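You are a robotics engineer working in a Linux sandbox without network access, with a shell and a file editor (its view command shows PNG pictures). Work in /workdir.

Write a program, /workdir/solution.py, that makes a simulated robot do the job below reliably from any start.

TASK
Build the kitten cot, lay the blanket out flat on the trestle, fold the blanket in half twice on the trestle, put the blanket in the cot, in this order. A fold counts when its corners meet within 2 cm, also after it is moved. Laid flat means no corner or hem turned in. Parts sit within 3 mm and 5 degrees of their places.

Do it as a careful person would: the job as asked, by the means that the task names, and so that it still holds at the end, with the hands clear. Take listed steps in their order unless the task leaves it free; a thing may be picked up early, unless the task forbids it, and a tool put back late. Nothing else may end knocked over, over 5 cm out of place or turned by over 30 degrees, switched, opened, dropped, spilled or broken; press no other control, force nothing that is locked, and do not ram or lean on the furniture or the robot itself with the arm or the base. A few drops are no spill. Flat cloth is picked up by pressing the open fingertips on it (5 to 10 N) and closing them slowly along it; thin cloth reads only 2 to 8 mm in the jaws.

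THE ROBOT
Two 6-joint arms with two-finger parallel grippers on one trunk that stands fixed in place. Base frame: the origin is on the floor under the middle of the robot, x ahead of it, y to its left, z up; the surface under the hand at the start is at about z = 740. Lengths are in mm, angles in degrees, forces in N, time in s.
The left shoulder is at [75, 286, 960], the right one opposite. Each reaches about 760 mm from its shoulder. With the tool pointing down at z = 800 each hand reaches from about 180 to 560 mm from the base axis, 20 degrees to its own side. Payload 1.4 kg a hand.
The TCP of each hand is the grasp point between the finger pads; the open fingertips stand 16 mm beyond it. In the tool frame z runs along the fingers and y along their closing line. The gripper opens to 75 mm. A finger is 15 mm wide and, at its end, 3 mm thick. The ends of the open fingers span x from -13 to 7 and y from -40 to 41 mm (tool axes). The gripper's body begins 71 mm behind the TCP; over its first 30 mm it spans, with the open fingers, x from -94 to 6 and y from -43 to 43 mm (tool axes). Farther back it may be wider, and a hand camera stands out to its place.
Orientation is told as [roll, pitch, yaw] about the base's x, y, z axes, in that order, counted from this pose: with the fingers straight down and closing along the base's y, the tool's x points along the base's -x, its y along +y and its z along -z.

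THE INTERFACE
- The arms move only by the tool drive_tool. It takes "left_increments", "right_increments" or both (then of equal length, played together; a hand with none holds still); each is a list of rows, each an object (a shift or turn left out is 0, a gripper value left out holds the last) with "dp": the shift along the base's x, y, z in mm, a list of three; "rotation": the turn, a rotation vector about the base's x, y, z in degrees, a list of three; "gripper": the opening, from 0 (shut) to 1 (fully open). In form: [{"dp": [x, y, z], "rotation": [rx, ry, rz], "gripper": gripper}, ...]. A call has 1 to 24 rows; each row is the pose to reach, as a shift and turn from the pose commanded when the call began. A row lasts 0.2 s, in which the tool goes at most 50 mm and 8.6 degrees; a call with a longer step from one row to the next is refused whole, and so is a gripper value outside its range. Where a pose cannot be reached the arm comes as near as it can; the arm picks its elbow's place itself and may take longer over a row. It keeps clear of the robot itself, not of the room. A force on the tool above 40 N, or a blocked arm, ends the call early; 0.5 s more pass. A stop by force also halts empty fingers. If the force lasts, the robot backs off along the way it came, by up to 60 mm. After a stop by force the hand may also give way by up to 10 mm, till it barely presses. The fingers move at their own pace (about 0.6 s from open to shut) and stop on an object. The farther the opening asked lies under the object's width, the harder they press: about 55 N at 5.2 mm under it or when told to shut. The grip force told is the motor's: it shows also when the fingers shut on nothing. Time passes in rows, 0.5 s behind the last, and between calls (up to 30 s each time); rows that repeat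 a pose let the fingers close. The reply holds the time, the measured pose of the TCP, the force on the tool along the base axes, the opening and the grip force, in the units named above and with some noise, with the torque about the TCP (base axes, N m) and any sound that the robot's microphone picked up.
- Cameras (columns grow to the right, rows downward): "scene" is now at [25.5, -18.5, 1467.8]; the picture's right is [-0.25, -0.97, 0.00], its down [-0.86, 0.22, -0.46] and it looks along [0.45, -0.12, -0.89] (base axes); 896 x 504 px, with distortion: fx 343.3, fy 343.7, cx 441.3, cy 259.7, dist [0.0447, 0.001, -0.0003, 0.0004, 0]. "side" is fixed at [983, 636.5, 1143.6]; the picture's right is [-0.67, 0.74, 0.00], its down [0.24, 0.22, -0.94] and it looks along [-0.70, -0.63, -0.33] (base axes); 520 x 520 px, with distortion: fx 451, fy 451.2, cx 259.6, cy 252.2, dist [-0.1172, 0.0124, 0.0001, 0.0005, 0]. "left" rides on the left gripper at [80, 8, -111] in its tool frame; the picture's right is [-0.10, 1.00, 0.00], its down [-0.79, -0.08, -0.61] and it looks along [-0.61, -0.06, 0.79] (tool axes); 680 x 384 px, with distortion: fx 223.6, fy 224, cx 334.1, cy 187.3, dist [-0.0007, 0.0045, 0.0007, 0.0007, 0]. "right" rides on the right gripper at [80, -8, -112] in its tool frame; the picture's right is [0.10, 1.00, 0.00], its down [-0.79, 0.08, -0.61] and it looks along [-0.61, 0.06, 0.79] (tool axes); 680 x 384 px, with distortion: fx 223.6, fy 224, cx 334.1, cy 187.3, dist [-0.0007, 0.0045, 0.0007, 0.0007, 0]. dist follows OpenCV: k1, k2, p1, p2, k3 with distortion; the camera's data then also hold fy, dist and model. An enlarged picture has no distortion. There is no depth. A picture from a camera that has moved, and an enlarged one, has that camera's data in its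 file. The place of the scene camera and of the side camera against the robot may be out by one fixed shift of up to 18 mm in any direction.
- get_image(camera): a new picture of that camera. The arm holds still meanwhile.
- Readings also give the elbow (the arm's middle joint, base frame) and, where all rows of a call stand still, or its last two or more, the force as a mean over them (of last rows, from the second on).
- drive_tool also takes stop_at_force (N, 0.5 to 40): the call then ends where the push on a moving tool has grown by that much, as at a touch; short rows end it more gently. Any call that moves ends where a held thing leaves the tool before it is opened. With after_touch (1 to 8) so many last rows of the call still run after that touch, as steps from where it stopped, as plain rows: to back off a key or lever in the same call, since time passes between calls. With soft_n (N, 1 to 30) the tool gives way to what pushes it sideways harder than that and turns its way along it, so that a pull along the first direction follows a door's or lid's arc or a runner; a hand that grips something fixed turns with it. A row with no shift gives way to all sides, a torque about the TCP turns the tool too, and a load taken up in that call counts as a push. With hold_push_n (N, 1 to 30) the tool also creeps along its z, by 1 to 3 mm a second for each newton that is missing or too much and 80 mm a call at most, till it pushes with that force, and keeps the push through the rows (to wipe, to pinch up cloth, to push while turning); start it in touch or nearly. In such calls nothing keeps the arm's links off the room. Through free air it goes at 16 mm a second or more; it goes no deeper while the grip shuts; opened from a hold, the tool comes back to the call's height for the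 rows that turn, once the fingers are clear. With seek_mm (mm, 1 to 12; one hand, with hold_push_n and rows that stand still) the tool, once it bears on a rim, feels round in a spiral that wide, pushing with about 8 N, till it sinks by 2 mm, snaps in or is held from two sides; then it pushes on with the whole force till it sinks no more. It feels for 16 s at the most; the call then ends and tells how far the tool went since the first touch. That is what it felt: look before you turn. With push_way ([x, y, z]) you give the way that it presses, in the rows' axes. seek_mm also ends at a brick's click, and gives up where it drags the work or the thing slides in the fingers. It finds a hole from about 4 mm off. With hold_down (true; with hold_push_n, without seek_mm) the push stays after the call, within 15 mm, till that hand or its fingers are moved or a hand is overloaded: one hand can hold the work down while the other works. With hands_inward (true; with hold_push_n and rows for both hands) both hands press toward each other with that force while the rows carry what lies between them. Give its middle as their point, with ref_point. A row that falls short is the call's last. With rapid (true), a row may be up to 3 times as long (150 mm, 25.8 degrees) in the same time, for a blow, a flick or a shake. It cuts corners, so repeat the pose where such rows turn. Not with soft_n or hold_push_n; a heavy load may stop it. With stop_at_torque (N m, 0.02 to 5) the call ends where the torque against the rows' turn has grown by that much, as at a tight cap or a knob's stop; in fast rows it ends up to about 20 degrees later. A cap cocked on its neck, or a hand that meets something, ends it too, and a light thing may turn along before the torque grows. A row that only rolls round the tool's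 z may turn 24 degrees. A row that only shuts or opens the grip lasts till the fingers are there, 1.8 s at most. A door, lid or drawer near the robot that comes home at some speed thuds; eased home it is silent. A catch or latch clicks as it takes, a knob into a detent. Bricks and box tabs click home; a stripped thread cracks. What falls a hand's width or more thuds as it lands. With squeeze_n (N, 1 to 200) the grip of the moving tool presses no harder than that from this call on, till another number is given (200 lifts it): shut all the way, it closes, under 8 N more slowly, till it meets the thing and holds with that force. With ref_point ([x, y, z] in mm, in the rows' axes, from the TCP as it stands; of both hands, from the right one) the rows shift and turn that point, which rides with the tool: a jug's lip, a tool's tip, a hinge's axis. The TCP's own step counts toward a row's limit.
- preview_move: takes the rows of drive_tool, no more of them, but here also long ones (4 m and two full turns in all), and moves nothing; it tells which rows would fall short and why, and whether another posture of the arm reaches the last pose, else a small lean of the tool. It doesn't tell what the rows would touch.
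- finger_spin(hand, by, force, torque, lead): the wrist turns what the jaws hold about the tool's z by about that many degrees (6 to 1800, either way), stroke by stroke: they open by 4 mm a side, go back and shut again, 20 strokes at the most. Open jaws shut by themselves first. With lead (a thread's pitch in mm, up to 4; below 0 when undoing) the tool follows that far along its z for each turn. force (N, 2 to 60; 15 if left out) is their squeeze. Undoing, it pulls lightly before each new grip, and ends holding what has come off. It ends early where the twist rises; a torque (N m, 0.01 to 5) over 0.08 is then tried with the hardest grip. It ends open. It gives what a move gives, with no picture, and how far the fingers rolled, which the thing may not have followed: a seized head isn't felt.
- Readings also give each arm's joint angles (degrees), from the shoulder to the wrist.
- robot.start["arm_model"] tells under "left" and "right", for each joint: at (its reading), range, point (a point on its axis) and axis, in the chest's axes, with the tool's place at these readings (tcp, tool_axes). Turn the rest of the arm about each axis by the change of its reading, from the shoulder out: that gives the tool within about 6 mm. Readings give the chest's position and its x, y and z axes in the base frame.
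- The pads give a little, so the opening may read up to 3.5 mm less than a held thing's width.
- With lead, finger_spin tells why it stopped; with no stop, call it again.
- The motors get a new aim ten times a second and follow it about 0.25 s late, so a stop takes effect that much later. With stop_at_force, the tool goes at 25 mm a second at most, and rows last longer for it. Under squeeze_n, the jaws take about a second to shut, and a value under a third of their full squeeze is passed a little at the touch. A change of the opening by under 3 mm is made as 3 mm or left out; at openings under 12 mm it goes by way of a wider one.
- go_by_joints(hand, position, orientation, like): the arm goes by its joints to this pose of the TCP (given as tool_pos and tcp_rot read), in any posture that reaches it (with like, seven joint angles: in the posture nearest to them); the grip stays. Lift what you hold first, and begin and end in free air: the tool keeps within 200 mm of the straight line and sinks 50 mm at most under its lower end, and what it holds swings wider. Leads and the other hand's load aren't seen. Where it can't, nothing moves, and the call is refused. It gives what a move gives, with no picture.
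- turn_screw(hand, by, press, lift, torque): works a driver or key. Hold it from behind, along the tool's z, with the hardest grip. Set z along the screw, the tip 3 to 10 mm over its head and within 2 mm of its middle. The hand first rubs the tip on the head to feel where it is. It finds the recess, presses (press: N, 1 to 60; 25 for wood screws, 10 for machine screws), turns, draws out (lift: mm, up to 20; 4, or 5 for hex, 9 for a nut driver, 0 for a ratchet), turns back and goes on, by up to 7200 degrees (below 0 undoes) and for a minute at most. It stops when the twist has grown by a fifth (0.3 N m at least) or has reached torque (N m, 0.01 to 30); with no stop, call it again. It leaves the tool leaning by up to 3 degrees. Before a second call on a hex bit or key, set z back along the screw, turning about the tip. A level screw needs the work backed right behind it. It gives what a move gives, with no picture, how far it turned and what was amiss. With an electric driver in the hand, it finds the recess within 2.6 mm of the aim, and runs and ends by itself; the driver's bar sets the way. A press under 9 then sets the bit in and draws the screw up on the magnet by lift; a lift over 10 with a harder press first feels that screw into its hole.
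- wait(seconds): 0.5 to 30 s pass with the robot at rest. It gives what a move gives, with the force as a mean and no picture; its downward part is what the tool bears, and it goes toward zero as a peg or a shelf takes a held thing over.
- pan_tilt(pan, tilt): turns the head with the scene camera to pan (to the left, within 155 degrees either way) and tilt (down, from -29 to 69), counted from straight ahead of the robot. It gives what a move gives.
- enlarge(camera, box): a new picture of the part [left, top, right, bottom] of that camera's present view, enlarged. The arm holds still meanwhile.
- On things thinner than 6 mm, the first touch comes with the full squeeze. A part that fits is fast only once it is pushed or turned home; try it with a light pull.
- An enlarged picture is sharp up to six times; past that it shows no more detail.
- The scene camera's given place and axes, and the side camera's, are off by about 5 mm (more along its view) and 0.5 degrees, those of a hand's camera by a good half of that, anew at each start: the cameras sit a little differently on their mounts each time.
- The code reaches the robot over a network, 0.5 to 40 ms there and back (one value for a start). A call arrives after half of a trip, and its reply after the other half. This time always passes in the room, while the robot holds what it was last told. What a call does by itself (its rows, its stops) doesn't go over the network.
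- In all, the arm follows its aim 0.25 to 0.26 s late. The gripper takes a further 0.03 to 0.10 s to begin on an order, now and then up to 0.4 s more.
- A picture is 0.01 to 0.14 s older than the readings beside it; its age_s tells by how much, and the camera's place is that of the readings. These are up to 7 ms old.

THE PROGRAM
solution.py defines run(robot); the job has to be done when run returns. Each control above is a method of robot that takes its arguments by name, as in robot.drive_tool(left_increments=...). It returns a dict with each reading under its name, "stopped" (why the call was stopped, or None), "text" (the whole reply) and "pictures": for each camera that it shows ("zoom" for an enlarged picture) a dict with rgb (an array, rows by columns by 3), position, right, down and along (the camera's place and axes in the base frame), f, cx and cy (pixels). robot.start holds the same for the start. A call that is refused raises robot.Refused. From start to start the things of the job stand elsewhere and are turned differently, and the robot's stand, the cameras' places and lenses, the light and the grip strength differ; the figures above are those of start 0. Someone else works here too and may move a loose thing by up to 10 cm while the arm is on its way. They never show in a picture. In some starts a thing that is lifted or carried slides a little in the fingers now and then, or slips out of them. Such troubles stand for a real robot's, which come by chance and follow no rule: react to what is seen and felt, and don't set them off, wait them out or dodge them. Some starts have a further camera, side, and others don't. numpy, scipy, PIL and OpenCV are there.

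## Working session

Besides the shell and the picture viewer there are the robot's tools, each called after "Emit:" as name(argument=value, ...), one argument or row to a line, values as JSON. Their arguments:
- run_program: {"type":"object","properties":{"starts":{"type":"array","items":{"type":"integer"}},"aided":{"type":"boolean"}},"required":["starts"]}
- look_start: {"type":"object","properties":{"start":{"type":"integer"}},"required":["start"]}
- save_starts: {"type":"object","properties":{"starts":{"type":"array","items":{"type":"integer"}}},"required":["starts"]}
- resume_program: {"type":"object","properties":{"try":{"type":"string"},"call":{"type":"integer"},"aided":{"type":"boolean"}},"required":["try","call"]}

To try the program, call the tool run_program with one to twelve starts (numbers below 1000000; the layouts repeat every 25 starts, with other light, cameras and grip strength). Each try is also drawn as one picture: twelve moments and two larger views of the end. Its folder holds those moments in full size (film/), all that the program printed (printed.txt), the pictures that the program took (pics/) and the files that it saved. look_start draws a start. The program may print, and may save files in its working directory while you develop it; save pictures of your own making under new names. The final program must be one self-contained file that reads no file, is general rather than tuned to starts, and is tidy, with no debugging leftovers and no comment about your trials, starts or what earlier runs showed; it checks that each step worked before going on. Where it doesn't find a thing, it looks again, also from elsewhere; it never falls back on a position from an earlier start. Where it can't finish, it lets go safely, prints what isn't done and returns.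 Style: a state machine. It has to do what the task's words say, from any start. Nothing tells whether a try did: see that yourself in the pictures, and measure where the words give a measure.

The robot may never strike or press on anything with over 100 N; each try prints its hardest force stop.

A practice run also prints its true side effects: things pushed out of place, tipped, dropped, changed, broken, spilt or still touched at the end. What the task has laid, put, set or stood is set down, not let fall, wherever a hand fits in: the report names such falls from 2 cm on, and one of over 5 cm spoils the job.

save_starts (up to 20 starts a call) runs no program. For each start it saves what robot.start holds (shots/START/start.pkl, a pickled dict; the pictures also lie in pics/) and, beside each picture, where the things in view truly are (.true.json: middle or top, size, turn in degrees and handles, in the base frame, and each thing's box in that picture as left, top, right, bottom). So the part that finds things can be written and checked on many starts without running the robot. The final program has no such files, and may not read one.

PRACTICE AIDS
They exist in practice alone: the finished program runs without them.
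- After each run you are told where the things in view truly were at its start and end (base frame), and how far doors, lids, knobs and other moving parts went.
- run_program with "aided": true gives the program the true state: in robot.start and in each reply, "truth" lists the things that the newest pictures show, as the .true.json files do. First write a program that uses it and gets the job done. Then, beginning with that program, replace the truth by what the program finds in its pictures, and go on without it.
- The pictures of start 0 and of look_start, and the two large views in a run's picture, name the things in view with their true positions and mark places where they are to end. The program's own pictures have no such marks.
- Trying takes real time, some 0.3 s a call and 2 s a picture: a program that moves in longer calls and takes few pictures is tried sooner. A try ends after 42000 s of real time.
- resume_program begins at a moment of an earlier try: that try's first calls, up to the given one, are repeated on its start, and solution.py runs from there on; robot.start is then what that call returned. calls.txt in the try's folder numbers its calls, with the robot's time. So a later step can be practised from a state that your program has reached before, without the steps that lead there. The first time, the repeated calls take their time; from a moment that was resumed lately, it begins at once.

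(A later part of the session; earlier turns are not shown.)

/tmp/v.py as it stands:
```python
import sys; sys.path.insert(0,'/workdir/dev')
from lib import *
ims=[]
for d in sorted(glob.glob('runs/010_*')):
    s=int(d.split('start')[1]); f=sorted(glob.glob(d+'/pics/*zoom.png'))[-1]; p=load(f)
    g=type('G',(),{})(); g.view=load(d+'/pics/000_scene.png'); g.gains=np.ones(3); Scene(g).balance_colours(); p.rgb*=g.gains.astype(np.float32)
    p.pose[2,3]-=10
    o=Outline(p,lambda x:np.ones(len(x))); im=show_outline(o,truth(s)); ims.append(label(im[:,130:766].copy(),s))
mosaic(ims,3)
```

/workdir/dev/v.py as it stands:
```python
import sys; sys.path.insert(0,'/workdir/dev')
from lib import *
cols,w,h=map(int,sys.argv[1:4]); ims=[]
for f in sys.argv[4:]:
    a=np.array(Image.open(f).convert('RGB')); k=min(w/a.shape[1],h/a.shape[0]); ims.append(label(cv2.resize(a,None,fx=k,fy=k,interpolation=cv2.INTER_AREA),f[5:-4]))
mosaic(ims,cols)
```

View /tmp/m.png

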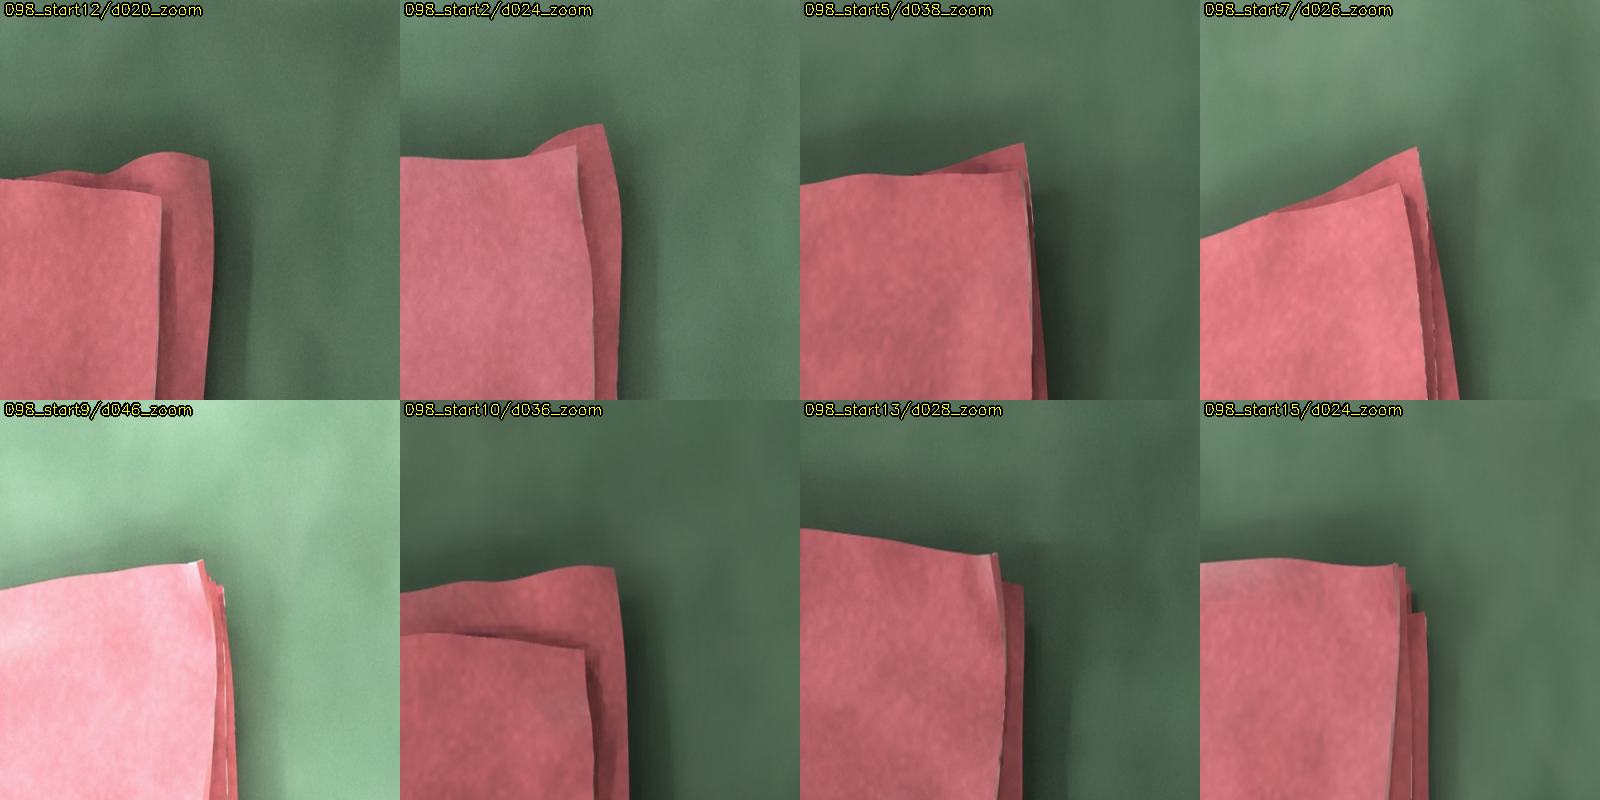

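```bash
cd /workdir; cat src/f_reach.py; grep -n "def " src/d_rig.py src/e_survey.py src/a_base.py | cut -c1-150
```

```text
# ---------------------------------------------------------------- choosing the hand's attitude along a path

def attitudes(twists, sways, nods):
    """Turns of the tool about the vertical, about its closing line and across that line."""
    angles = block(twists, sways, nods)
    return angles, Rotation.from_euler("ZXY", angles[:, [0, 2, 1]], True).as_matrix() @ DOWN


def pinching(nod):
    return attitudes(np.arange(-50, 51, 10), np.arange(-55, 56, 5), (nod - 4, nod, nod + 4))


FREE = attitudes(np.arange(-90, 91, 15), *[(-110, -95, -80, -65, -50, -36, -24, -12, 0, 12, 24, 36, 50, 65, 80, 95, 110)] * 2)


class Station:
    """A point on a fingertip path.

    closing is the heading of the jaws' closing line and nod how far the fingers should point that way;
    care weighs leaving that attitude: by twisting, by swaying about the closing line and by nodding.
    Where the point can't be reached, it may give by so many mm toward the middle of the arm's range.
    shown are points that the arm should not hide from the head camera; drop is how far it must be free to sink.
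    The flips of a path's last station tell whether the hand may be turned by half a turn (1) or not (0).
    """

    def __init__(self, point, closing, nod=0.0, care=(0.2, 0.2, 0.2), choices=FREE, opening=0.0, margin=12.0,
                 back=0.0, give=240, shown=None, sway=0.0, drop=0.0, flips=(0, 1)):
        self.point, self.closing, self.nod, self.care = np.asarray(point, float), closing, nod, care
        self.choices, self.opening, self.margin, self.back, self.give = choices, opening, margin, back, give
        self.shown, self.sway, self.drop, self.flips = shown, sway, drop, flips

    def options(self, rig, hand, boxes, flip):
        """The postures that may serve, and their costs; flip turns the hand by half a turn."""
        angles, turns = self.choices
        turns = turn(EZ, self.closing - 90) @ turns
        easier = unit(at_height(ARM_BASE[hand] + 300 * EX, min(self.point[2], 1100)) - self.point)
        for give in range(0, self.give + 1, 15):
            poses = frame(turns @ turn(EZ, 180 * flip), self.point + give * easier - turns @ (TIP + self.back * EY))
            joints, slack = rig.solve(hand, poses)
            costs = (((angles - (0, self.sway, self.nod)) * self.care / 20) ** 2).sum(1) + (np.maximum(14 - slack, 0) / 8) ** 2
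            order = np.argsort(costs)
            order = order[slack[order] > 4][:600]
            joints, poses, costs = joints[order], poses[order], costs[order] + give / 3
            balls = arm_balls(hand, joints, self.opening)
            room = np.minimum.reduce([clearance(balls, boxes), clearance(arm_balls(hand, joints, fingers=False), TABLE_TOP),
                                      3 * (apply(poses, [(-96, 0, -45)])[:, 0, 2] - TABLE_Z - 10)]) - self.margin
            if self.drop:
                room = np.minimum(room, clearance((balls[0] - self.drop * EZ, balls[1]), boxes))
            if (room > 0).any():
                break
        if self.shown is not None:
            costs += np.clip(25 - sight(rig.view.eye, self.shown, balls), 0, 50).sum(1) / 12
        return joints[room > 0], (costs + (np.maximum(20 - room, 0) / 14) ** 2)[room > 0]


def arm_gap(hand, joints, others):
    return between(arm_balls(hand, joints, 50), arm_balls(OTHER[hand], others, 50))


def jostling(gaps):
    return (np.maximum(60 - gaps, 0) / 20) ** 2 + (np.maximum(38 - gaps, 0) / 3) ** 2


def best_path(hand, options, start, others):
    """The best postures among the options of a row of stations, and their cost; others are the other arm's postures."""
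    layers, totals, before = [], np.zeros(1), None if start is None else start[None]
    for index, (joints, costs) in enumerate(options):
        if not len(joints):
            return np.inf, None
        if others is not None:
            costs = costs + jostling(arm_gap(hand, joints, others[index]))
        joints, costs = joints[np.argsort(costs)[:250]], np.sort(costs)[:250]
        steps = np.zeros((1, len(joints))) if before is None else (((joints - before[:, None]) / 50) ** 2).sum(-1)
        layers.append((joints, np.argmin(totals[:, None] + steps, 0)))
        totals, before = (totals[:, None] + steps).min(0) + costs, joints
    path, best = [], np.argmin(totals)
    for joints, back in reversed(layers):
        path.insert(0, joints[best])
        best = back[best]
    return totals.min(), np.array(path)


def plan_paths(rig, stations, boxes, flips=None, crowded=False):
    """Paths for one hand or for two that keep clear of each other: (cost, {hand: poses}, {hand: flip}).

    With flips given, the hands already hold something and go on from where they are.
    With crowded, a hand that has no stations can't make way.
    """
    options = {hand: {flip: [station.options(rig, hand, boxes, flip) for station in row]
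                      for flip in ([flips[hand]] if flips else row[-1].flips)} for hand, row in stations.items()}
    still = {OTHER[hand]: np.tile(rig.posture(OTHER[hand]), (len(row), 1)) for hand, row in stations.items() if crowded}

    def plan(hand, others):
        return min((best_path(hand, row, rig.posture(hand) if flips else None, others) + (flip,)
                    for flip, row in options[hand].items()), key=lambda found: found[0])

    def in_turn(hands):
        costs, postures, chosen = {}, dict(still), {}
        for hand in hands:
            costs[hand], postures[hand], chosen[hand] = plan(hand, postures.get(OTHER[hand]))
            if postures[hand] is None:
                return np.inf, {}, {}, np.inf
        paths, gap = {hand: tool_pose(hand, joints) for hand, joints in postures.items()}, np.inf
        if len(paths) == 2:
            gap = arm_gap("left", *(solve_arm(hand, dense(paths[hand], 4))[0] for hand in HANDS)).min()
        cost = sum(costs.values()) + jostling(gap) if gap > 20 else np.inf
        return cost, {hand: paths[hand] for hand in stations}, chosen, gap

    best = in_turn(stations)
    if len(stations) == 2 and best[3] < 70:
        best = min(in_turn(HANDS * 2), in_turn(HANDS[::-1] * 2), key=lambda found: found[0])
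    return best[:3]
src/d_rig.py:23:    def __init__(self, hand, values=np.zeros(15)):
src/d_rig.py:26:    def _error(self, joints):
src/d_rig.py:29:    def joints(self, told):
src/d_rig.py:33:    def told(self, joints):
src/d_rig.py:43:    def __init__(self, robot):
src/d_rig.py:57:    def told(self, hand):
src/d_rig.py:61:    def solve(self, hand, poses):
src/d_rig.py:65:    def joints(self, hand):
src/d_rig.py:68:    def pose(self, hand):
src/d_rig.py:71:    def gap(self, hand):
src/d_rig.py:74:    def posture(self, hand):
src/d_rig.py:77:    def balls(self, hand):
src/d_rig.py:80:    def lean(self, hand, force):
src/d_rig.py:85:    def play(self, paths, grips=None, pace=1.0, bias=None, rows=1, more=False, **options):
src/d_rig.py:121:    def _send(self, options):
src/d_rig.py:146:    def stand(self, hand):
src/d_rig.py:157:    def move(self, goals, grips=None, **options):
src/d_rig.py:162:    def stay(self, hands, grips=None, **options):
src/d_rig.py:165:    def sag(self, hands, share=1.0):
src/d_rig.py:170:    def settle(self, hands, tolerance=2.0, rounds=3):
src/d_rig.py:178:    def detours(self, hand, start, end):
src/d_rig.py:191:    def route(self, hand, end, boxes, opening, margin):
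src/d_rig.py:195:        def room(path):
src/d_rig.py:212:    def travel(self, goals, boxes, grips=None, **options):
src/d_rig.py:227:    def look(self):
src/d_rig.py:231:    def close_up(self, points, margin=4, camera="scene"):
src/d_rig.py:243:def unbiased(hands):
src/d_rig.py:247:def dense(poses, steps=8):
src/e_survey.py:10:def rest_pose(hand, which=0):
src/e_survey.py:14:def colour_masks(picture):
src/e_survey.py:25:def largest(mask, share=1.0):
src/e_survey.py:32:def opened(mask, size):
src/e_survey.py:39:    def __init__(self, picture, on_table, needed=True, level=TABLE_Z + 4):
src/e_survey.py:57:    def tips(self):
src/e_survey.py:66:    def follow(self, old, part, guess):
src/e_survey.py:84:    def hem(self, corner, goal):
src/e_survey.py:97:    def __init__(self, points, index):
src/e_survey.py:107:def turning(points, span):
src/e_survey.py:113:def enclosed(points):
src/e_survey.py:120:    def __init__(self, rig):
src/e_survey.py:125:    def boxes(self, *left_out):
src/e_survey.py:137:    def room(self, points, **moved):
src/e_survey.py:142:    def rest(self, hands=HANDS, which=0):
src/e_survey.py:145:    def step_aside(self, hands, points):
src/e_survey.py:162:    def make_way(self, hand, poses):
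src/e_survey.py:170:    def close_up(self, subjects, points, camera="scene"):
src/e_survey.py:183:    def view_from(self, hand, name, pose):
src/e_survey.py:195:    def see_board(self, name, guess, loose, lookout=None):
src/e_survey.py:209:    def balance_colours(self):
src/e_survey.py:217:    def find_table(self, view):
src/e_survey.py:228:    def face_table(self):
src/e_survey.py:241:    def places(self, step, inset):
src/e_survey.py:245:    def evidence(self, colour, against, hidden=()):
src/e_survey.py:256:    def behind_leaflet(self):
src/e_survey.py:259:    def expect_cot(self, pose):
src/e_survey.py:263:    def find_cot(self):
src/e_survey.py:285:    def level_camera(self):
src/e_survey.py:292:    def find_leaflet(self):
src/e_survey.py:301:    def find_rack(self, names):
src/e_survey.py:322:    def seek_rack(self, names):
src/e_survey.py:331:    def find_empty_rack(self):
src/e_survey.py:347:    def see_hand(self, hand, reach):
src/e_survey.py:360:    def showing_postures(self, hand, count):
src/e_survey.py:389:    def check_hand(self, hand, reach=14):
src/e_survey.py:399:        def misses(values):
src/e_survey.py:410:    def calibrate(self):
src/e_survey.py:424:    def find_blanket(self):
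src/e_survey.py:439:    def expect_blanket(self, points):
src/e_survey.py:444:    def on_table(self, points, inset=0.0):
src/e_survey.py:447:    def survey(self):
src/a_base.py:20:def unit(v):
src/a_base.py:25:def norm(v):
src/a_base.py:29:def turn(axis, degrees=1.0):
src/a_base.py:33:def turn_vector(rotation):
src/a_base.py:37:def frame(rotation=np.eye(3), origin=(0, 0, 0)):
src/a_base.py:43:def shift(x, y=None, z=None):
src/a_base.py:47:def inverse(pose):
src/a_base.py:51:def apply(pose, points):
src/a_base.py:57:def blend(a, b, share):
src/a_base.py:62:def apart(a, b):
src/a_base.py:67:def heading(v):
src/a_base.py:71:def toward(degrees):
src/a_base.py:75:def wrap(degrees):
src/a_base.py:79:def at_height(point, z):
src/a_base.py:99:def about(axis, angles):
src/a_base.py:109:def arm_points(hand, joints):
src/a_base.py:121:def tool_pose(hand, joints):
src/a_base.py:125:def tip(poses):
src/a_base.py:129:def solve_arm(hand, poses):
src/a_base.py:156:    def __init__(self, data, gains=(1.0, 1.0, 1.0), correction=np.eye(4)):
src/a_base.py:167:    def eye(self):
src/a_base.py:170:    def _distort(self, p):
src/a_base.py:178:    def pixels(self, points):
src/a_base.py:183:    def rays(self, pixels):
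src/a_base.py:189:    def on_level(self, pixels, z):
src/a_base.py:193:    def raised(self, points, z):
src/a_base.py:197:    def shows(self, pixels, margin=0):
src/a_base.py:201:def sample(image, pixels):
```

```bash
cd /workdir; sed -n 1,120p src/e_survey.py; sed -n 140,195p src/e_survey.py; sed -n 424,446p src/e_survey.py; sed -n 225,242p src/d_rig.py
```

```text
# ---------------------------------------------------------------- finding the things

HAND_MARKS = np.array([(0, 38, 0), (0, -38, 0), (86, 0, -120)], float)
STANDING = ((0.01, 0.01, 5), (20, 20, 0.05))
RESTS = [np.array(q, float) for q in ((135, 35, 55, 80, 0, 0), (-15, 5, 80, 75, 0, 0), (100, -12, 95, 80, 0, 0))]


def rest_pose(hand, which=0):
    return tool_pose(hand, RESTS[which] * (SIDE[hand], 1, 1, 1, 1, 1))


def colour_masks(picture):
    red, blue = tints(picture.rgb)
    light = cv2.GaussianBlur(picture.rgb[..., 1], (0, 0), 0.8)
    green = (red < -0.11) & (blue > -0.42) & (blue < -0.04)
    level = np.median(light[green]) if green.any() else 100.0
    return {"green": green, "lawn": (red < 0) & (blue < -0.45),
            "wood": (red > 0.13) & (red < 0.5) & (blue < -0.3),
            "cloth": (red > 0.17) & (blue > -0.14) & (red + blue > 0.17),
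            "white": (np.abs(red - 0.02) < 0.11) & (blue > -0.26) & (light > min(1.05 * level, 150))}


def largest(mask, share=1.0):
    """The largest patch of a mask, with those that have a given share of its size."""
    labels = ndimage.label(mask)[0]
    sizes = np.bincount(labels.ravel(), mask.ravel())
    return (sizes >= max(share * sizes.max(), 1))[labels]


def opened(mask, size):
    return cv2.morphologyEx(mask.view(np.uint8), cv2.MORPH_OPEN, np.ones((size, size), np.uint8)).view(bool)


class Outline:
    """The blanket's silhouette, laid onto the trestle: points 2 mm apart, counter-clockwise."""

    def __init__(self, picture, on_table, needed=True, level=TABLE_Z + 4):
        self.picture, self.points = picture, np.zeros((0, 3))
        mask = opened(colour_masks(picture)["cloth"], 3).view(np.uint8)
        mask = cv2.morphologyEx(mask, cv2.MORPH_CLOSE, np.ones((3, 3), np.uint8))
        rims = [picture.on_level(rim[:, 0], level) for rim in
                cv2.findContours(mask, cv2.RETR_EXTERNAL, cv2.CHAIN_APPROX_NONE)[0] if len(rim) > 60]
        rims = [rim for rim in rims if on_table(rim).mean() > 0.5 and abs(enclosed(rim)) > 8000]
        if rims:
            rim = max(rims, key=lambda rim: abs(enclosed(rim)))
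            rim = ndimage.gaussian_filter1d(rim if enclosed(rim) > 0 else rim[::-1], 1.5, axis=0, mode="wrap")
            rim = np.r_[rim, rim[:1]]
            run = np.r_[0, np.cumsum(norm(np.diff(rim, axis=0)))]
            self.points = np.stack([np.interp(np.arange(0, run[-1] - 1, 2.0), run, c) for c in rim.T], 1)
            self.area = enclosed(self.points)
            self.outward = np.cross(unit(np.roll(self.points, -3, 0) - np.roll(self.points, 3, 0)), EZ)
        elif needed:
            raise Unseen("the blanket is not in sight")

    def tips(self):
        """The points where the outline sticks out, the most corner-like first."""
        points, tips = self.points, []
        bend = turning(points, 12)
        for index in np.flatnonzero((bend == ndimage.maximum_filter1d(bend, 21, mode="wrap")) & (bend > 35)):
            near = (index + np.arange(-4, 5)) % len(points)
            tips.append(Tip(points, near[np.argmax(turning(points, 4)[near])]))
        return sorted(tips, key=lambda tip: -tip.score)

    def follow(self, old, part, guess):
        """The slide, near a guess, that lays a part of an older outline onto this one where it borders on the trestle."""
        bare = sample(colour_masks(self.picture)["green"].astype(np.float32), self.picture.pixels(self.points + 6 * self.outward)) > 0.5
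        for reach in (60, 40, 25, 15, 8, 4, 3, 3):
            points, outward = apply(guess, old.points[part]), old.outward[part] @ guess[:3, :3].T
            offsets, middle = self.points - points[:, None], points.mean(0)
            faces = bare & (np.abs(np.cross(offsets, outward[:, None])[..., 2]) < 1.3) & (outward @ self.outward.T > 0.85)
            misses = np.where(faces, (offsets * outward[:, None]).sum(-1), 1e6)
            misses = misses[np.arange(len(points)), np.abs(misses).argmin(1)]
            slopes = np.c_[outward[:, :2], np.radians(np.cross(points - middle, outward)[:, 2])]
            weighted = slopes.T / (1 + (misses / reach) ** 2) ** 2
            x, y, angle = np.linalg.solve(weighted @ slopes + np.eye(3), weighted @ misses)
            guess = shift(middle + (x, y, 0)) @ frame(turn(EZ, angle)) @ shift(-middle) @ guess
        trace("follow", apply(guess, old.points[part].mean(0)) - old.points[part].mean(0), heading(guess[:3, 0]), np.linalg.eigvalsh(weighted @ slopes))
        if np.linalg.eigvalsh(weighted @ slopes)[0] < 4:
            raise Unseen("too little of the blanket's hem is in sight")
        return guess

    def hem(self, corner, goal):
        """For what share of 30 cm a hem can be followed from a corner toward a point, on the trestle or on other layers."""
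        along, runs = unit(at_height(goal - corner, 0)), np.arange(30, 330, 5)
        red = np.log(cv2.GaussianBlur(self.picture.rgb[..., 0], (0, 0), 1.2) + 5)
        strip = sample(red, self.picture.pixels(corner + runs[:, None, None] * along + np.arange(-122, 123)[:, None] * np.cross(EZ, along)))
        steps = ndimage.maximum_filter1d(np.clip(np.abs(strip[:, 4:] - strip[:, :-4]) / 0.03 - 1, 0, 1), 7, 1)
        slants, bows = block(np.arange(-80, 81, 2), np.arange(-80, 81, 8), [0]).T[:2, :, None]
        return steps[np.arange(len(runs)), (120 + runs / 330 * (slants + bows * (1 - runs / 330))).astype(int)].mean(1).max()


class Tip:
    """A point of an outline, with the two edges that meet there and how much it looks like a true corner."""

    def __init__(self, points, index):
        self.index, self.point = index, points[index]
        arms = [points[(index + way * np.arange(2, 16)) % len(points)] for way in (1, -1)]
        self.edges = unit([arm[-4:].mean(0) - arm[:4].mean(0) for arm in arms])
        self.inward = heading(self.edges.sum(0))
        self.angle = np.degrees(np.arccos(self.edges[0] @ self.edges[1]))
        self.bow = max(np.abs(np.cross(edge, arm - arm.mean(0))[:, 2]).max() for edge, arm in zip(self.edges, arms))
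        self.score = np.exp(-((self.angle - 88) / 22) ** 2 - (self.bow / 1.5) ** 2)


def turning(points, span):
    """By how many degrees a closed line turns left over a span of points on either side."""
    before, after = points - np.roll(points, span, 0), np.roll(points, -span, 0) - points
    return np.degrees(np.arctan2(np.cross(before, after)[:, 2], (before * after).sum(1)))


def enclosed(points):
    return np.cross(points, np.roll(points, -1, 0))[:, 2].sum() / 2


class Scene:
    """Where the things of the job are, as far as they have been seen."""

    def __init__(self, rig):
        return Boxes((pose, np.r_[part - 500 * EZ, part + 500 * EZ]) for pose, part in things if pose is not None).distance(points)

    def rest(self, hands=HANDS, which=0):
        self.rig.travel({hand: rest_pose(hand, which) for hand in hands}, self.boxes())

    def step_aside(self, hands, points):
        """Moves arms as little as it takes for the head camera to see the points."""
        rig, goals = self.rig, {}
        for hand in hands:
            if sight(rig.view.eye, points, rig.balls(hand)).min() > 12:
                continue
            now = rig.posture(hand)
            joints = np.array([(SIDE[hand] * swing, *bends, 0, np.clip(now[5] + SIDE[hand] * swing - now[0], -100, 100))
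                               for swing in range(-40, 146, 5)
                               for bends in ((-12, 110, 70), (10, 95, 65), (35, 60, 70), (60, 30, 60))], float)
            balls = arm_balls(hand, joints)
            costs = (np.abs(joints - now).max(1) + 6 * np.maximum(15 - sight(rig.view.eye, points, balls).min(1), 0)
                     + 1e3 * (np.minimum(clearance(balls, self.boxes()), between(balls, rig.balls(OTHER[hand]))) < 35))
            goals[hand] = tool_pose(hand, joints[np.argmin(costs)])
        if goals:
            rig.travel(goals, self.boxes())

    def make_way(self, hand, poses):
        """Takes the other arm out of the way of a hand that is to go to these poses."""
        rig = self.rig
        balls = arm_balls(hand, solve_arm(hand, np.asarray(poses))[0], load=rig.load[hand])
        for which in (2, 0):
            if between(balls, rig.balls(OTHER[hand])).min() < 80:
                self.rest([OTHER[hand]], which)

    def close_up(self, subjects, points, camera="scene"):
        """A close-up of some things, in which the robot and the other boards count as hidden."""
        rig = self.rig
        picture = rig.close_up(points, 8, camera)
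        solids = [apply(pose, part * (1.02, 1.6, 1.03)) for name, pose in self.boards.items() if name not in subjects
                  for part in BOARDS[name]]
        for hand in HANDS:
            if "cot" in subjects and len(rig.load[hand]):
                solids.append(apply(rig.pose(hand), rig.load[hand][:, None, :3] + block(*[(-8, 8)] * 3)).reshape(-1, 3))
            picture.hidden |= shade(picture, arm_balls(hand, rig.joints(hand), rig.gap(hand)), 3 if hand == camera else 9)
        picture.hidden |= fill(picture, solids + ([] if camera in HANDS else [BEAM + 3 * EX]))
        return picture

    def view_from(self, hand, name, pose):
        """Views of a board over the cot by a hand's camera, whose place is taken from the cot."""
        solids = [apply(pose, part) for part in BOARDS[name]]
        picture = self.close_up([name], np.concatenate([apply(self.cot, COT_RIM), *solids]), hand)
        seen, support = fit_shape([(picture, wooden(picture), COT)], self.cot, (25, 8), (1, 6), solids, 1.0)
        trace("view", support, (inverse(self.cot) @ seen)[:3, 3], turn_vector((inverse(self.cot) @ seen)[:3, :3]))
        if support < 0.5:
            return []
        picture.pose = self.cot @ inverse(seen) @ picture.pose
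        face = [part[part[:, 1] * apply(inverse(pose), picture.eye)[1] > 0] for part in BOARDS[name]]
        return [(picture, looks(picture), parts) for parts in (face, BOARDS[name])]

    def see_board(self, name, guess, loose, lookout=None):
    def find_blanket(self):
        """The blanket's outline, from a close-up of where it was or else from a search of the trestle."""
        rig = self.rig
        for search in (self.heap is None, True):
            if search:
                around = Outline(rig.look(), self.on_table).points
            else:
                around = apply(self.heap[0], self.heap[1] * (1, 1, 0))
            picture = rig.close_up(around, 14)
            outline = Outline(picture, self.on_table, search)
            if len(outline.points) and picture.shows(picture.pixels(outline.points), 3).all():
                break
        self.expect_blanket(outline.points)
        return outline

    def expect_blanket(self, points):
        centre, size, angle = cv2.minAreaRect(np.asarray(points)[:, :2].astype(np.float32))
        self.heap = (frame(turn(EZ, angle), at_height(centre, TABLE_Z)),
                     block(*[(-s / 2, s / 2) for s in size], (0, 75)))

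    def on_table(self, points, inset=0.0):
        return (np.abs(apply(inverse(self.table), points)[..., :2]) < self.table_size / 2 - inset).all(-1)

            self.travel({hand: pose for hand, pose in goals.items() if hand not in paths}, boxes, grips, **options)

    def look(self):
        self.view = Picture(self.robot.get_image(camera="scene")["pictures"]["scene"], self.gains, self.correction)
        return self.view

    def close_up(self, points, margin=4, camera="scene"):
        view, gains, correction = self.view, self.gains, self.correction
        if camera in HANDS:
            view, gains, correction = self.hand_views[camera], 1.0, self.pose(camera) @ inverse(self.told(camera))
            points = apply(inverse(self.pose(camera)), points)
        pixels = view.pixels(points)
        low = np.clip(pixels.min(0) - margin, 0, view.size - 20)
        high = np.clip(pixels.max(0) + margin, low + 20, view.size)
        reply = self.robot.enlarge(camera=camera, box=[int(v) for v in np.r_[low, high]])
        return Picture(reply["pictures"]["zoom"], gains, correction)
```

```bash
cd /workdir; cat dev/sum.py; cat dev/flats.py; cat dev/lays.py; python3 dev/lays.py 098 | cut -c1-170 | head -90
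```

```text
import sys,glob,re
short={'FETCH_BOARD':'f','PASS_BOARD':'p','INSERT_BOARD':'i','CHECK_BOARD':'c','MAKE_ROOM':'R','SPREAD':'S','FOLD_ONCE':'1','FOLD_TWICE':'2','TUCK_IN':'T','WITHDRAW':'W','INSPECT':'','DRAW_COT_NEAR':'D','CHECK_BED':'B','TIDY_UP':'U'}
for d in sorted(glob.glob(f'/workdir/runs/{sys.argv[1]}_start*'),key=lambda d:int(d.split('start')[1])):
    L=open(d+'/log.txt').read().split('\n'); seq=''; more=[]; t=0
    for l in L:
        m=re.search(r't=([\d.]+) r=\d+\] STATE (\w+)',l)
        if m: t=int(float(m[1])); seq+=short.get(m[2],'('+m[2].lower()+')')+(f'@{t} ' if m[2] in('MAKE_ROOM','FOLD_ONCE') else '')
        if l.startswith(('TROUBLE','EXC')): seq+='!'; more.append(re.sub(r"[()' ]",'',l[l.find('[('):]).replace('run,','').join([l[8:l.find('[(')][:75]+' ',''])[:190])
        if l.startswith('FOLD'): more.append(l.replace(', ',','))
    print(d.split('start')[1],re.sub('(S!){4,}','S!*',seq),t); more=[m for i,m in enumerate(more) if m not in more[max(i-1,0):i] and 'halt' not in m]
    if len(sys.argv)>2: more=[m for m in more if re.search(sys.argv[2],m)]
    for m in more: print(' ',m)
# pictures of the blanket after each finished spread round that was rejected
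import sys; sys.path.insert(0,'/workdir/dev')
from lib import *
ims=[]
for d in sorted(glob.glob(f'runs/{sys.argv[1]}_start*'),key=lambda d:int(d.split('start')[1])):
    P_=re.split(r'STATE ',open(d+'/log.txt').read())
    for a,b,c in zip(P_,P_[1:],P_[2:]):
        if a.startswith('SPREAD') and 'TROUBLE' not in a and c.startswith('SPREAD') and (a.count('taut')==1 and a.count('] pinched')==1)==(sys.argv[2]=='e'):
            i=np.array(Image.open(d+'/'+re.search(r'd\d+_blanket.jpg',b)[0])); ims.append(label(cv2.resize(i,(330,i.shape[0]*330//i.shape[1]),interpolation=cv2.INTER_AREA),d.split('start')[1]+' '+re.findall(r'taut \S+ (\d+)',a)[-1]))
mosaic(ims,4)
import sys; sys.path.insert(0,'/workdir/dev')
from lib import *
def told(r,h): return frame(Rotation.from_euler("xyz", r[h + "_tcp_rot"], True).as_matrix() @ DOWN, r[h + "_tool_pos"])
rows=[]
for d in [d for r in sys.argv[1:] for d in sorted(glob.glob(f'runs/{r}_start*'))]:
    P_=re.split(r'STATE ',open(d+'/log.txt').read()); CC={c[0]:c for c in calls(d)}
    for a,b,nx in zip(P_,P_[1:],P_[2:]):
        if a.startswith('SPREAD') and 'TROUBLE' not in a and a.count('taut')==1 and a.count('] pinched')==1:
            m=re.search(r'\[(\d+) t=.*\] laid (.*)',a); n=int(m[1]); j=job_at(d,n); c=j.cloth; n0=int(re.search(r'\[(\d+) t=.*taut',a)[1])
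            cs=lambda x:(lambda C:C[np.argsort(-C[:,0])])(c.local(np.array(eval(re.search(r'TRUE (\[\[.*\]\])',x)[1]))))
            C=cs(b); mf=re.search(r'misfit \[ *(\d+)\S* +\S+ +(\d+)',b); r=CC[n0+1][3]; j.rig.reading=r
            rows.append((int(re.search(r'taut \S+ (\d+)',a)[1]),d.split('start')[1],'hem',re.search(r'\] ([\d.]+) \[arr',m[2])[1][:3],'plan',[eval(x) for x in re.findall(r'array\((\[[^]]*\])',m[2])[2:]][0][::2],'got',[c.local(tip(j.rig.pose(h))).astype(int).tolist()[::2] for h in HANDS],'far',C[:2,0].astype(int),'near',C[2:,0].astype(int),mf and mf.groups(),'OK' if nx.startswith('FOLD') else '--'))
for r in sorted(rows,key=lambda r:r[0]): print(*r)
456 2 hem 255 plan [255, 415] got [[250, 400], [252, 403]] far [211 129] near [-127 -177] ('393', '312') --
465 7 hem 255 plan [255, 419] got [[251, 408], [253, 408]] far [196 180] near [-105 -119] ('350', '349') --
469 1 hem 240 plan [239, 421] got [[235, 409], [239, 411]] far [186 160] near [-205 -235] ('397', '395') OK
470 7 hem 255 plan [254, 421] got [[251, 411], [254, 410]] far [187 163] near [-205 -225] ('386', '397') OK
471 13 hem 230 plan [229, 422] got [[227, 414], [226, 410]] far [202 166] near [-187 -188] ('388', '379') OK
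472 13 hem 230 plan [229, 423] got [[228, 411], [228, 413]] far [179 161] near [-187 -209] ('393', '375') --
472 14 hem 205 plan [204, 422] got [[199, 412], [205, 413]] far [141 139] near [-180 -183] ('359', '361') --
473 13 hem 230 plan [229, 423] got [[228, 412], [226, 414]] far [178 155] near [-119 -128] ('346', '341') --
473 14 hem 205 plan [204, 423] got [[199, 415], [204, 417]] far [168 149] near [-182 -186] ('369', '374') --
473 14 hem 205 plan [205, 423] got [[202, 415], [203, 412]] far [199 189] near [-195 -198] ('394', '395') OK
474 13 hem 230 plan [230, 423] got [[227, 413], [227, 412]] far [121 120] near [-199 -207] ('364', '360') --
474 13 hem 230 plan [229, 423] got [[229, 412], [227, 411]] far [188 126] near [-201 -202] ('390', '368') --
475 11 hem 250 plan [249, 424] got [[247, 409], [249, 412]] far [197 130] near [-193 -196] ('363', '396') --
476 14 hem 205 plan [205, 424] got [[200, 417], [205, 415]] far [164 148] near [-117 -154] ('323', '352') --
476 14 hem 205 plan [204, 424] got [[201, 417], [205, 417]] far [165 121] near [-184 -200] ('360', '374') --
476 15 hem 255 plan [254, 424] got [[252, 415], [251, 413]] far [211 169] near [-184 -220] ('392', '400') OK
476 5 hem 255 plan [255, 424] got [[250, 411], [251, 411]] far [193 192] near [-195 -199] ('394', '387') OK
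477 14 hem 205 plan [205, 425] got [[200, 413], [204, 417]] far [176 138] near [-136 -158] ('349', '341') --
477 5 hem 255 plan [254, 425] got [[252, 416], [252, 416]] far [204 190] near [-186 -191] ('390', '391') --
478 13 hem 230 plan [229, 425] got [[227, 411], [226, 414]] far [147 135] near [-113 -128] ('316', '319') --
478 5 hem 255 plan [255, 425] got [[252, 413], [252, 412]] far [157 136] near [-178 -181] ('359', '375') --
479 14 hem 205 plan [204, 426] got [[201, 417], [204, 419]] far [138 135] near [-179 -185] ('357', '357') --
479 5 hem 255 plan [255, 426] got [[251, 416], [253, 413]] far [168 148] near [-123 -163] ('336', '317') --
479 9 hem 215 plan [214, 426] got [[210, 416], [212, 417]] far [188 165] near [-201 -230] ('394', '379') OK
480 11 hem 250 plan [250, 426] got [[247, 417], [247, 415]] far [202 174] near [-181 -220] ('396', '387') OK
480 5 hem 255 plan [255, 426] got [[250, 413], [254, 414]] far [162 122] near [-101 -156] ('330', '326') --
480 9 hem 215 plan [214, 426] got [[215, 417], [210, 412]] far [153 138] near [-175 -182] ('355', '347') --
481 5 hem 255 plan [255, 427] got [[253, 416], [252, 415]] far [148 137] near [-178 -187] ('357', '362') --
484 0 hem 225 plan [224, 428] got [[222, 419], [223, 424]] far [194 145] near [-193 -228] ('375', '389') --
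484 14 hem 205 plan [205, 428] got [[200, 420], [205, 419]] far [184 172] near [-141 -142] ('340', '358') --
489 14 hem 205 plan [205, 431] got [[200, 424], [205, 421]] far [208 172] near [-181 -182] ('392', '380') OK
494 14 hem 205 plan [205, 433] got [[200, 423], [205, 425]] far [182 180] near [-114 -124] ('345', '346') --
```

```bash
cd /workdir; grep -n -A16 "    def lay(self" runs/098_start12/src.txt; grep -n -A14 "    def lay_out(self" runs/098_start12/src.txt; grep -n "^P = " runs/098_start12/src.txt; rm -f /tmp/m.png; python3 dev/flats.py 098 e
```

```text
2010:    def lay(self, hem, span, hanging):
2011-        """Lands the hanging cloth's end so far away, and draws the hands back and down to the near side of its place."""
2012-        near = 14 - SHORT / 2
2013-        course = [(0, hanging + 55), (4, hanging + 25)] + [trailing(hanging, share * hanging, 0.12) for share in (0.05, 0.2, 0.4, 0.6, 0.75)]
2014-        course = [(hem - back, up) for back, up in course if hem - back > near]
2015-        course += [(max(hem - hanging - 60, near), 10)] * int(hem - near > hanging - 30)
2016-        paths = self.plan({hand: [Station(self.at(away, side * span / 2, up), self.way(-30 * side * (up < 100)), 15 * (up < 100),
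2017-                                          (0.3, 0.3, 0.3), opening=20, margin=12 if up > 100 else 4)
2018-                                  for away, up in course] for hand, side in SIDE.items()}, self.flips)[0]
2019-        self.rig.move({hand: path[0] for hand, path in paths.items()}, pace=0.3)
2020-        self.rig.stay(paths, bias=self.rig.sag(paths, 0.7), rows=4, more=True)
2021-        self.rig.move({hand: path[1:] for hand, path in paths.items()}, pace=0.45)
2022-        trace("laid", [tip(self.rig.pose(h)).astype(int) for h in HANDS], hem, [self.local(tip(p[0])).astype(int) for p in paths.values()])
2023-
2024-    def lower(self, paths, yielding):
2025-        """Follows both hands' paths in stages; yielding tells by what share each gives way to the taut hem between them."""
2026-        rig, eased = self.rig, np.zeros(3)
2170:    def lay_out(self, surer):
2171-        """Lays the blanket down from both hands until they hold a long edge and it lies taut before them."""
2172-        cloth = self.cloth
2173-        for _ in range(7):
2174-            span = cloth.stretch()
2175-            hanging = np.interp(span, (400, 440, 520, 620), (500, 352, 391, 320))
2176-            beyond = cloth.run_up + 5 if 440 < span < 520 else min(450 - cloth.spot[0, 3], cloth.run_up, 50)
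2177-            cloth.lay(SHORT / 2 + beyond, min(span + P["tension"], LONG + 20), hanging)
2178-            outline, near = cloth.look(), cloth.local(tip(self.rig.goal["left"]))[0]
2179-            if span > 440 and outline.area > 0.6 * LONG * SHORT:
2180-                return cloth.let_go({hand: 15 * toward(cloth.way(135 * SIDE[hand])) for hand in HANDS})
2181-            surer = self.trade(outline, [t for t in outline.tips() if cloth.local(t.point)[0] > near + 150], surer, 0.1 if span > 590 else 1.5)
2182-        raise Trouble("no long edge of the blanket was found")
2183-
2184-    def spread(self, outline, afresh):
1829:P = dict(chord=58, total=50, step=8, floor=10, press=8, wipe=0, tension=12)
```

View /tmp/m.png

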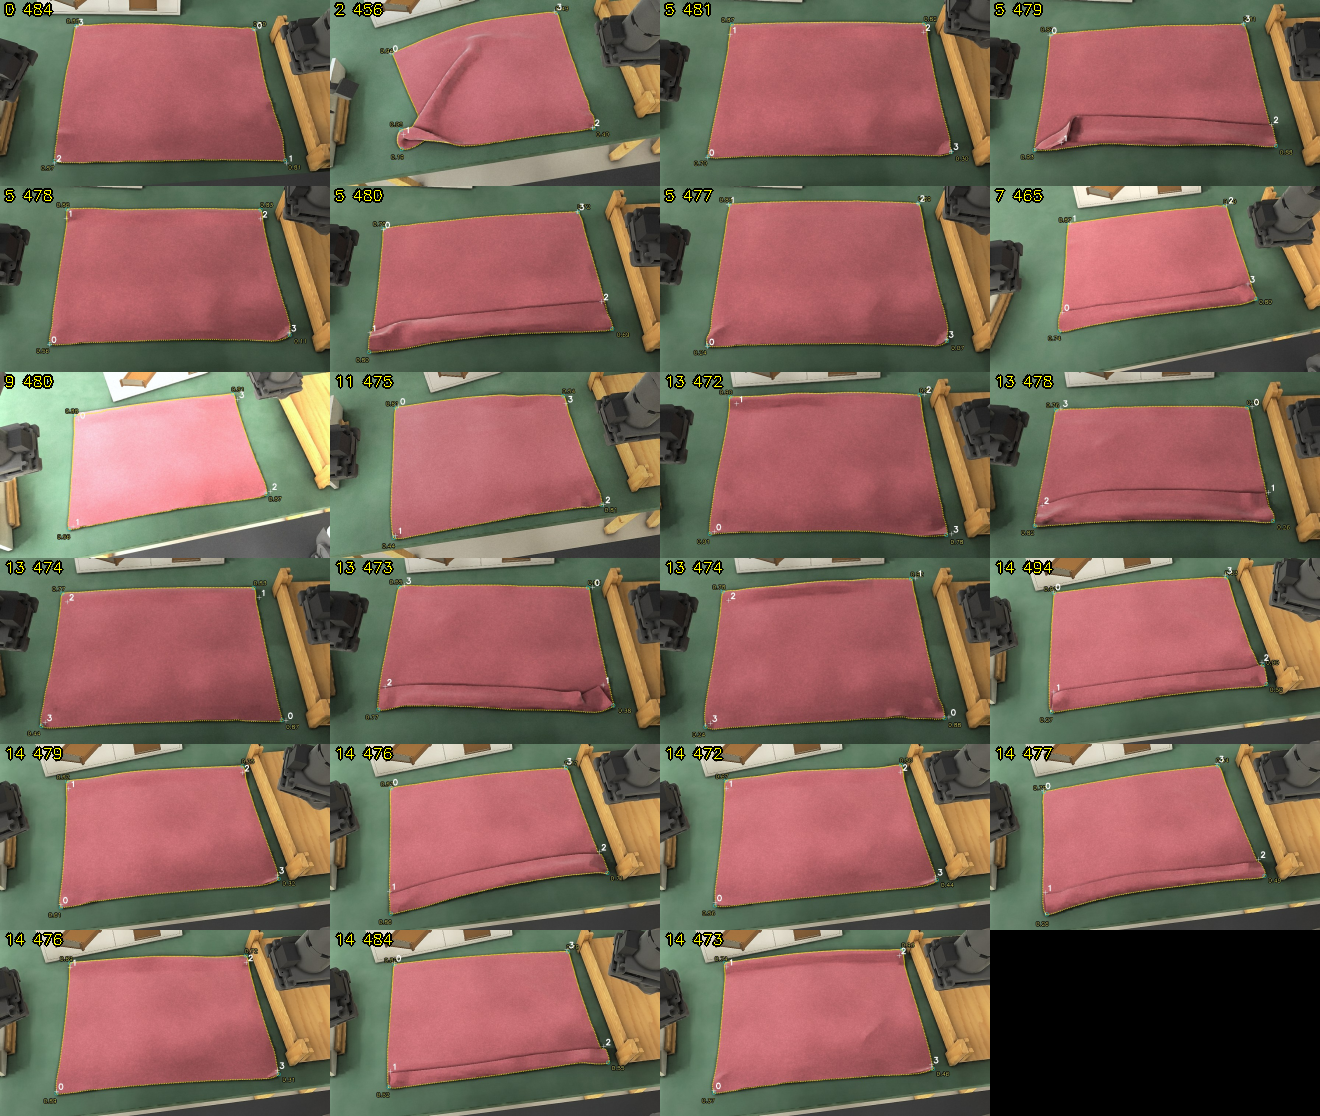

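```bash
cd /workdir; for s in 5 7 13 14; do echo "== $s $(ls runs/098_start$s/pics/000* | grep -c side)"; ls runs/098_start$s/film | tr '\n' ' '; echo; grep -E "STATE (SPREAD|FOLD_ONCE)|taut|\] laid" runs/098_start$s/log.txt | sed -E 's/ r=[0-9]+//; s/laid.*/laid/; s/taut [0-9.]+/taut/; s/STATE //' | tr '\n' ' ' | cut -c1-1100; echo; done
```

```text
== 5 2
00_0s.png 01_35s.png 02_56s.png 03_93s.png 04_136s.png 05_189s.png 06_243s.png 07_335s.png 08_455s.png 09_571s.png 10_631s.png 11_719s.png 
[27 t=51.7] SPREAD  [49 t=95.4] taut 546.24  [52 t=106.8] laid [63 t=126.4] taut 505.72  [66 t=139.2] laid [71 t=145.2] SPREAD  [79 t=160.4] taut 481.98  [82 t=173.2] laid [87 t=184.7] SPREAD  [95 t=200.3] taut 479.11  [98 t=213.1] laid [103 t=223.9] SPREAD  [111 t=238.6] taut 478.38  [114 t=251.4] laid [119 t=258.6] SPREAD  [127 t=275.1] taut 480.22  [130 t=288.0] laid [135 t=294.1] SPREAD  [143 t=308.8] taut 477.39  [146 t=321.6] laid [151 t=328.5] SPREAD  [159 t=344.3] taut 476.72  [162 t=357.1] laid [167 t=368.2] FOLD_ONCE  [252 t=513.1] laid [292 t=570.1] SPREAD  [320 t=631.7] taut 428.51  [323 t=641.5] laid [339 t=665.2] taut 540.42  [342 t=676.4] laid [354 t=701.3] taut 528.49  [357 t=712.6] laid 

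== 7 2
00_0s.png 01_28s.png 02_64s.png 03_92s.png 04_140s.png 05_181s.png 06_259s.png 07_314s.png 08_430s.png 09_540s.png 10_699s.png 11_709s.png 
[12 t=21.2] SPREAD  [35 t=68.2] taut 595.80  [38 t=79.5] laid [49 t=105.1] taut 485.23  [52 t=117.8] laid [57 t=124.9] SPREAD  [65 t=141.1] taut 465.93  [68 t=153.7] laid [73 t=164.7] SPREAD  [81 t=181.6] taut 470.21  [84 t=194.5] laid [89 t=200.9] FOLD_ONCE  [195 t=381.1] SPREAD  [217 t=425.6] taut 507.36  [220 t=438.6] laid [231 t=458.3] taut 503.28  [234 t=471.1] laid [239 t=477.4] FOLD_ONCE  [326 t=640.2] laid 

== 13 2
00_0s.png 01_26s.png 02_64s.png 03_81s.png 04_121s.png 05_184s.png 06_264s.png 07_364s.png 08_467s.png 09_552s.png 10_648s.png 11_729s.png 
[21 t=40.7] SPREAD  [55 t=100.6] taut 603.71  [58 t=111.7] laid [69 t=133.6] taut 496.26  [72 t=145.8] laid [77 t=157.7] SPREAD  [85 t=174.2] taut 472.89  [88 t=186.5] laid [93 t=192.7] SPREAD  [102 t=210.4] taut 471.05  [105 t=222.5] laid [110 t=233.4] FOLD_ONCE  [195 t=373.4] laid [234 t=433.4] SPREAD  [259 t=488.6] taut 628.05  [262 t=500.0] laid [274 t=524.0] taut 497.62  [277 t=536.2] laid [282 t=547.2] SPREAD  [290 t=562.6] taut 478.03  [293 t=574.6] laid [298 t=581.3] SPREAD  [306 t=596.0] taut 474.83  [309 t=608.2] laid [314 t=619.2] SPREAD  [322 t=634.2] taut 473.91  [325 t=646.5] laid [330 t=652.8] SPREAD  [338 t=667.5] taut 474.16  [341 t=679.6] laid [346 t=690.6] SPREAD  [354 t=705.9] taut 484.36  [357 t=718.4] laid 

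== 14 2
00_0s.png 01_34s.png 02_69s.png 03_97s.png 04_141s.png 05_199s.png 06_280s.png 07_388s.png 08_538s.png 09_631s.png 10_740s.png 11_813s.png 
[20 t=34.1] SPREAD  [44 t=81.5] taut 609.64  [47 t=92.8] laid [59 t=115.5] taut 483.81  [62 t=127.1] laid [74 t=149.5] taut 571.53  [77 t=161.1] laid [88 t=185.4] taut 483.65  [91 t=196.9] laid [104 t=221.7] taut 615.46  [107 t=233.3] laid [118 t=254.1] taut 516.74  [121 t=265.7] laid [126 t=274.1] SPREAD  [135 t=291.5] taut 494.21  [138 t=303.2] laid [143 t=314.8] SPREAD  [151 t=329.4] taut 479.18  [154 t=341.0] laid [159 t=348.6] SPREAD  [167 t=363.6] taut 476.86  [170 t=375.2] laid [175 t=381.9] SPREAD  [183 t=396.2] taut 472.71  [186 t=407.6] laid [191 t=415.1] SPREAD  [199 t=430.3] taut 477.81  [202 t=442.0] laid [207 t=453.3] SPREAD  [215 t=467.5] taut 476.72  [218 t=478.9] laid [223 t=486.3] SPREAD  [231 t=501.4] taut 484.20  [234 t=513.0] laid [239 t=524.6] SPREAD  [247 t=539.3] taut 473.97  [250 t=550.8] laid [255 t=558.1] SPREAD  [264 t=576.0] taut 473.10  [267 t=587.4] laid [272 t=594.6] FOLD_ONCE  [275 t=598.5] FOLD_ONCE  [278 t=602.0] SPREAD  [288 t=622.1] taut 489.91  [291 t=633.8] laid [296 t=640.4] FOLD_ONCE  [369 t=765.2] laid 
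```

```bash
cd /workdir; rm -f /tmp/m.png; python3 dev/v.py 2 800 600 runs/098_start5/film/06_243s.png runs/098_start14/film/08_538s.png
```

```text
(no output)
```

View /tmp/m.png

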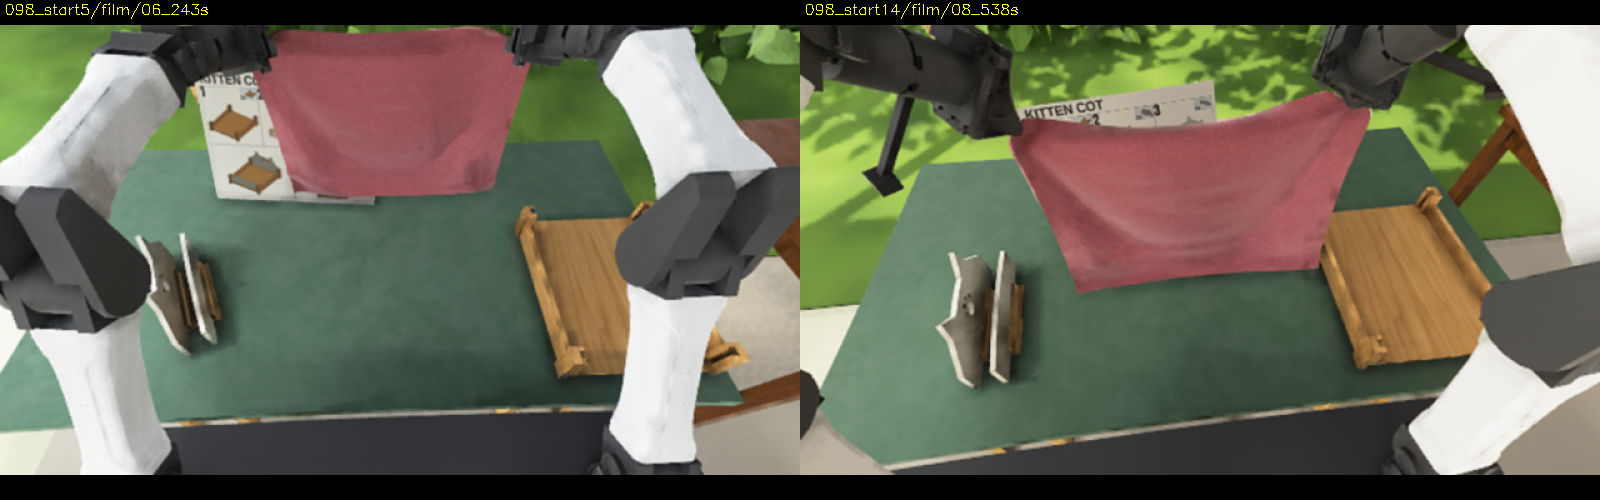

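```bash
cd /workdir; for r in $(ls runs | cut -c1-3 | uniq -c | awk '$1>=6 && $2>=60 {print $2}'); do d=$(ls -d runs/${r}_* | head -1); echo "== $r"; grep -A4 "    def lay(self" $d/src.txt 2>/dev/null | grep -E "course =" | head -1 | cut -c9-190; grep -E "hanging = np.interp|hanging = " $d/src.txt 2>/dev/null| head -1 | cut -c9-150; python3 dev/lays.py $r 2>/dev/null | sed -E "s/plan.*far/far/" | cut -c1-90 | awk '{n++; if ($NF=="OK") k++} END {print k"/"n}'; done
```

```text
== 074
course = [(0, hanging + 15)] + [trailing(hanging, share * hanging, 0.12) for share in (0.05, 0.2, 0.4, 0.6, 0.75)]
, hanging = friction * laid + 1e-3, length - laid
1/2
== 075
course = [(0, hanging + 15)] + [trailing(hanging, share * hanging, 0.12) for share in (0.05, 0.2, 0.4, 0.6, 0.75)]
, hanging = friction * laid + 1e-3, length - laid
1/1
== 076
course = [(0, hanging + 15)] + [trailing(hanging, share * hanging, 0.12) for share in (0.05, 0.2, 0.4, 0.6, 0.75)]
, hanging = friction * laid + 1e-3, length - laid
1/4
== 083
course = [(0, hanging + 25)] + [trailing(hanging, share * hanging, 0.12) for share in (0.05, 0.2, 0.4, 0.6, 0.75)]
, hanging = friction * laid + 1e-3, length - laid
13/22
== 098
course = [(0, hanging + 55), (4, hanging + 25)] + [trailing(hanging, share * hanging, 0.12) for share in (0.05, 0.2, 0.4, 0.6, 0.75)]
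, hanging = friction * laid + 1e-3, length - laid
9/32
```

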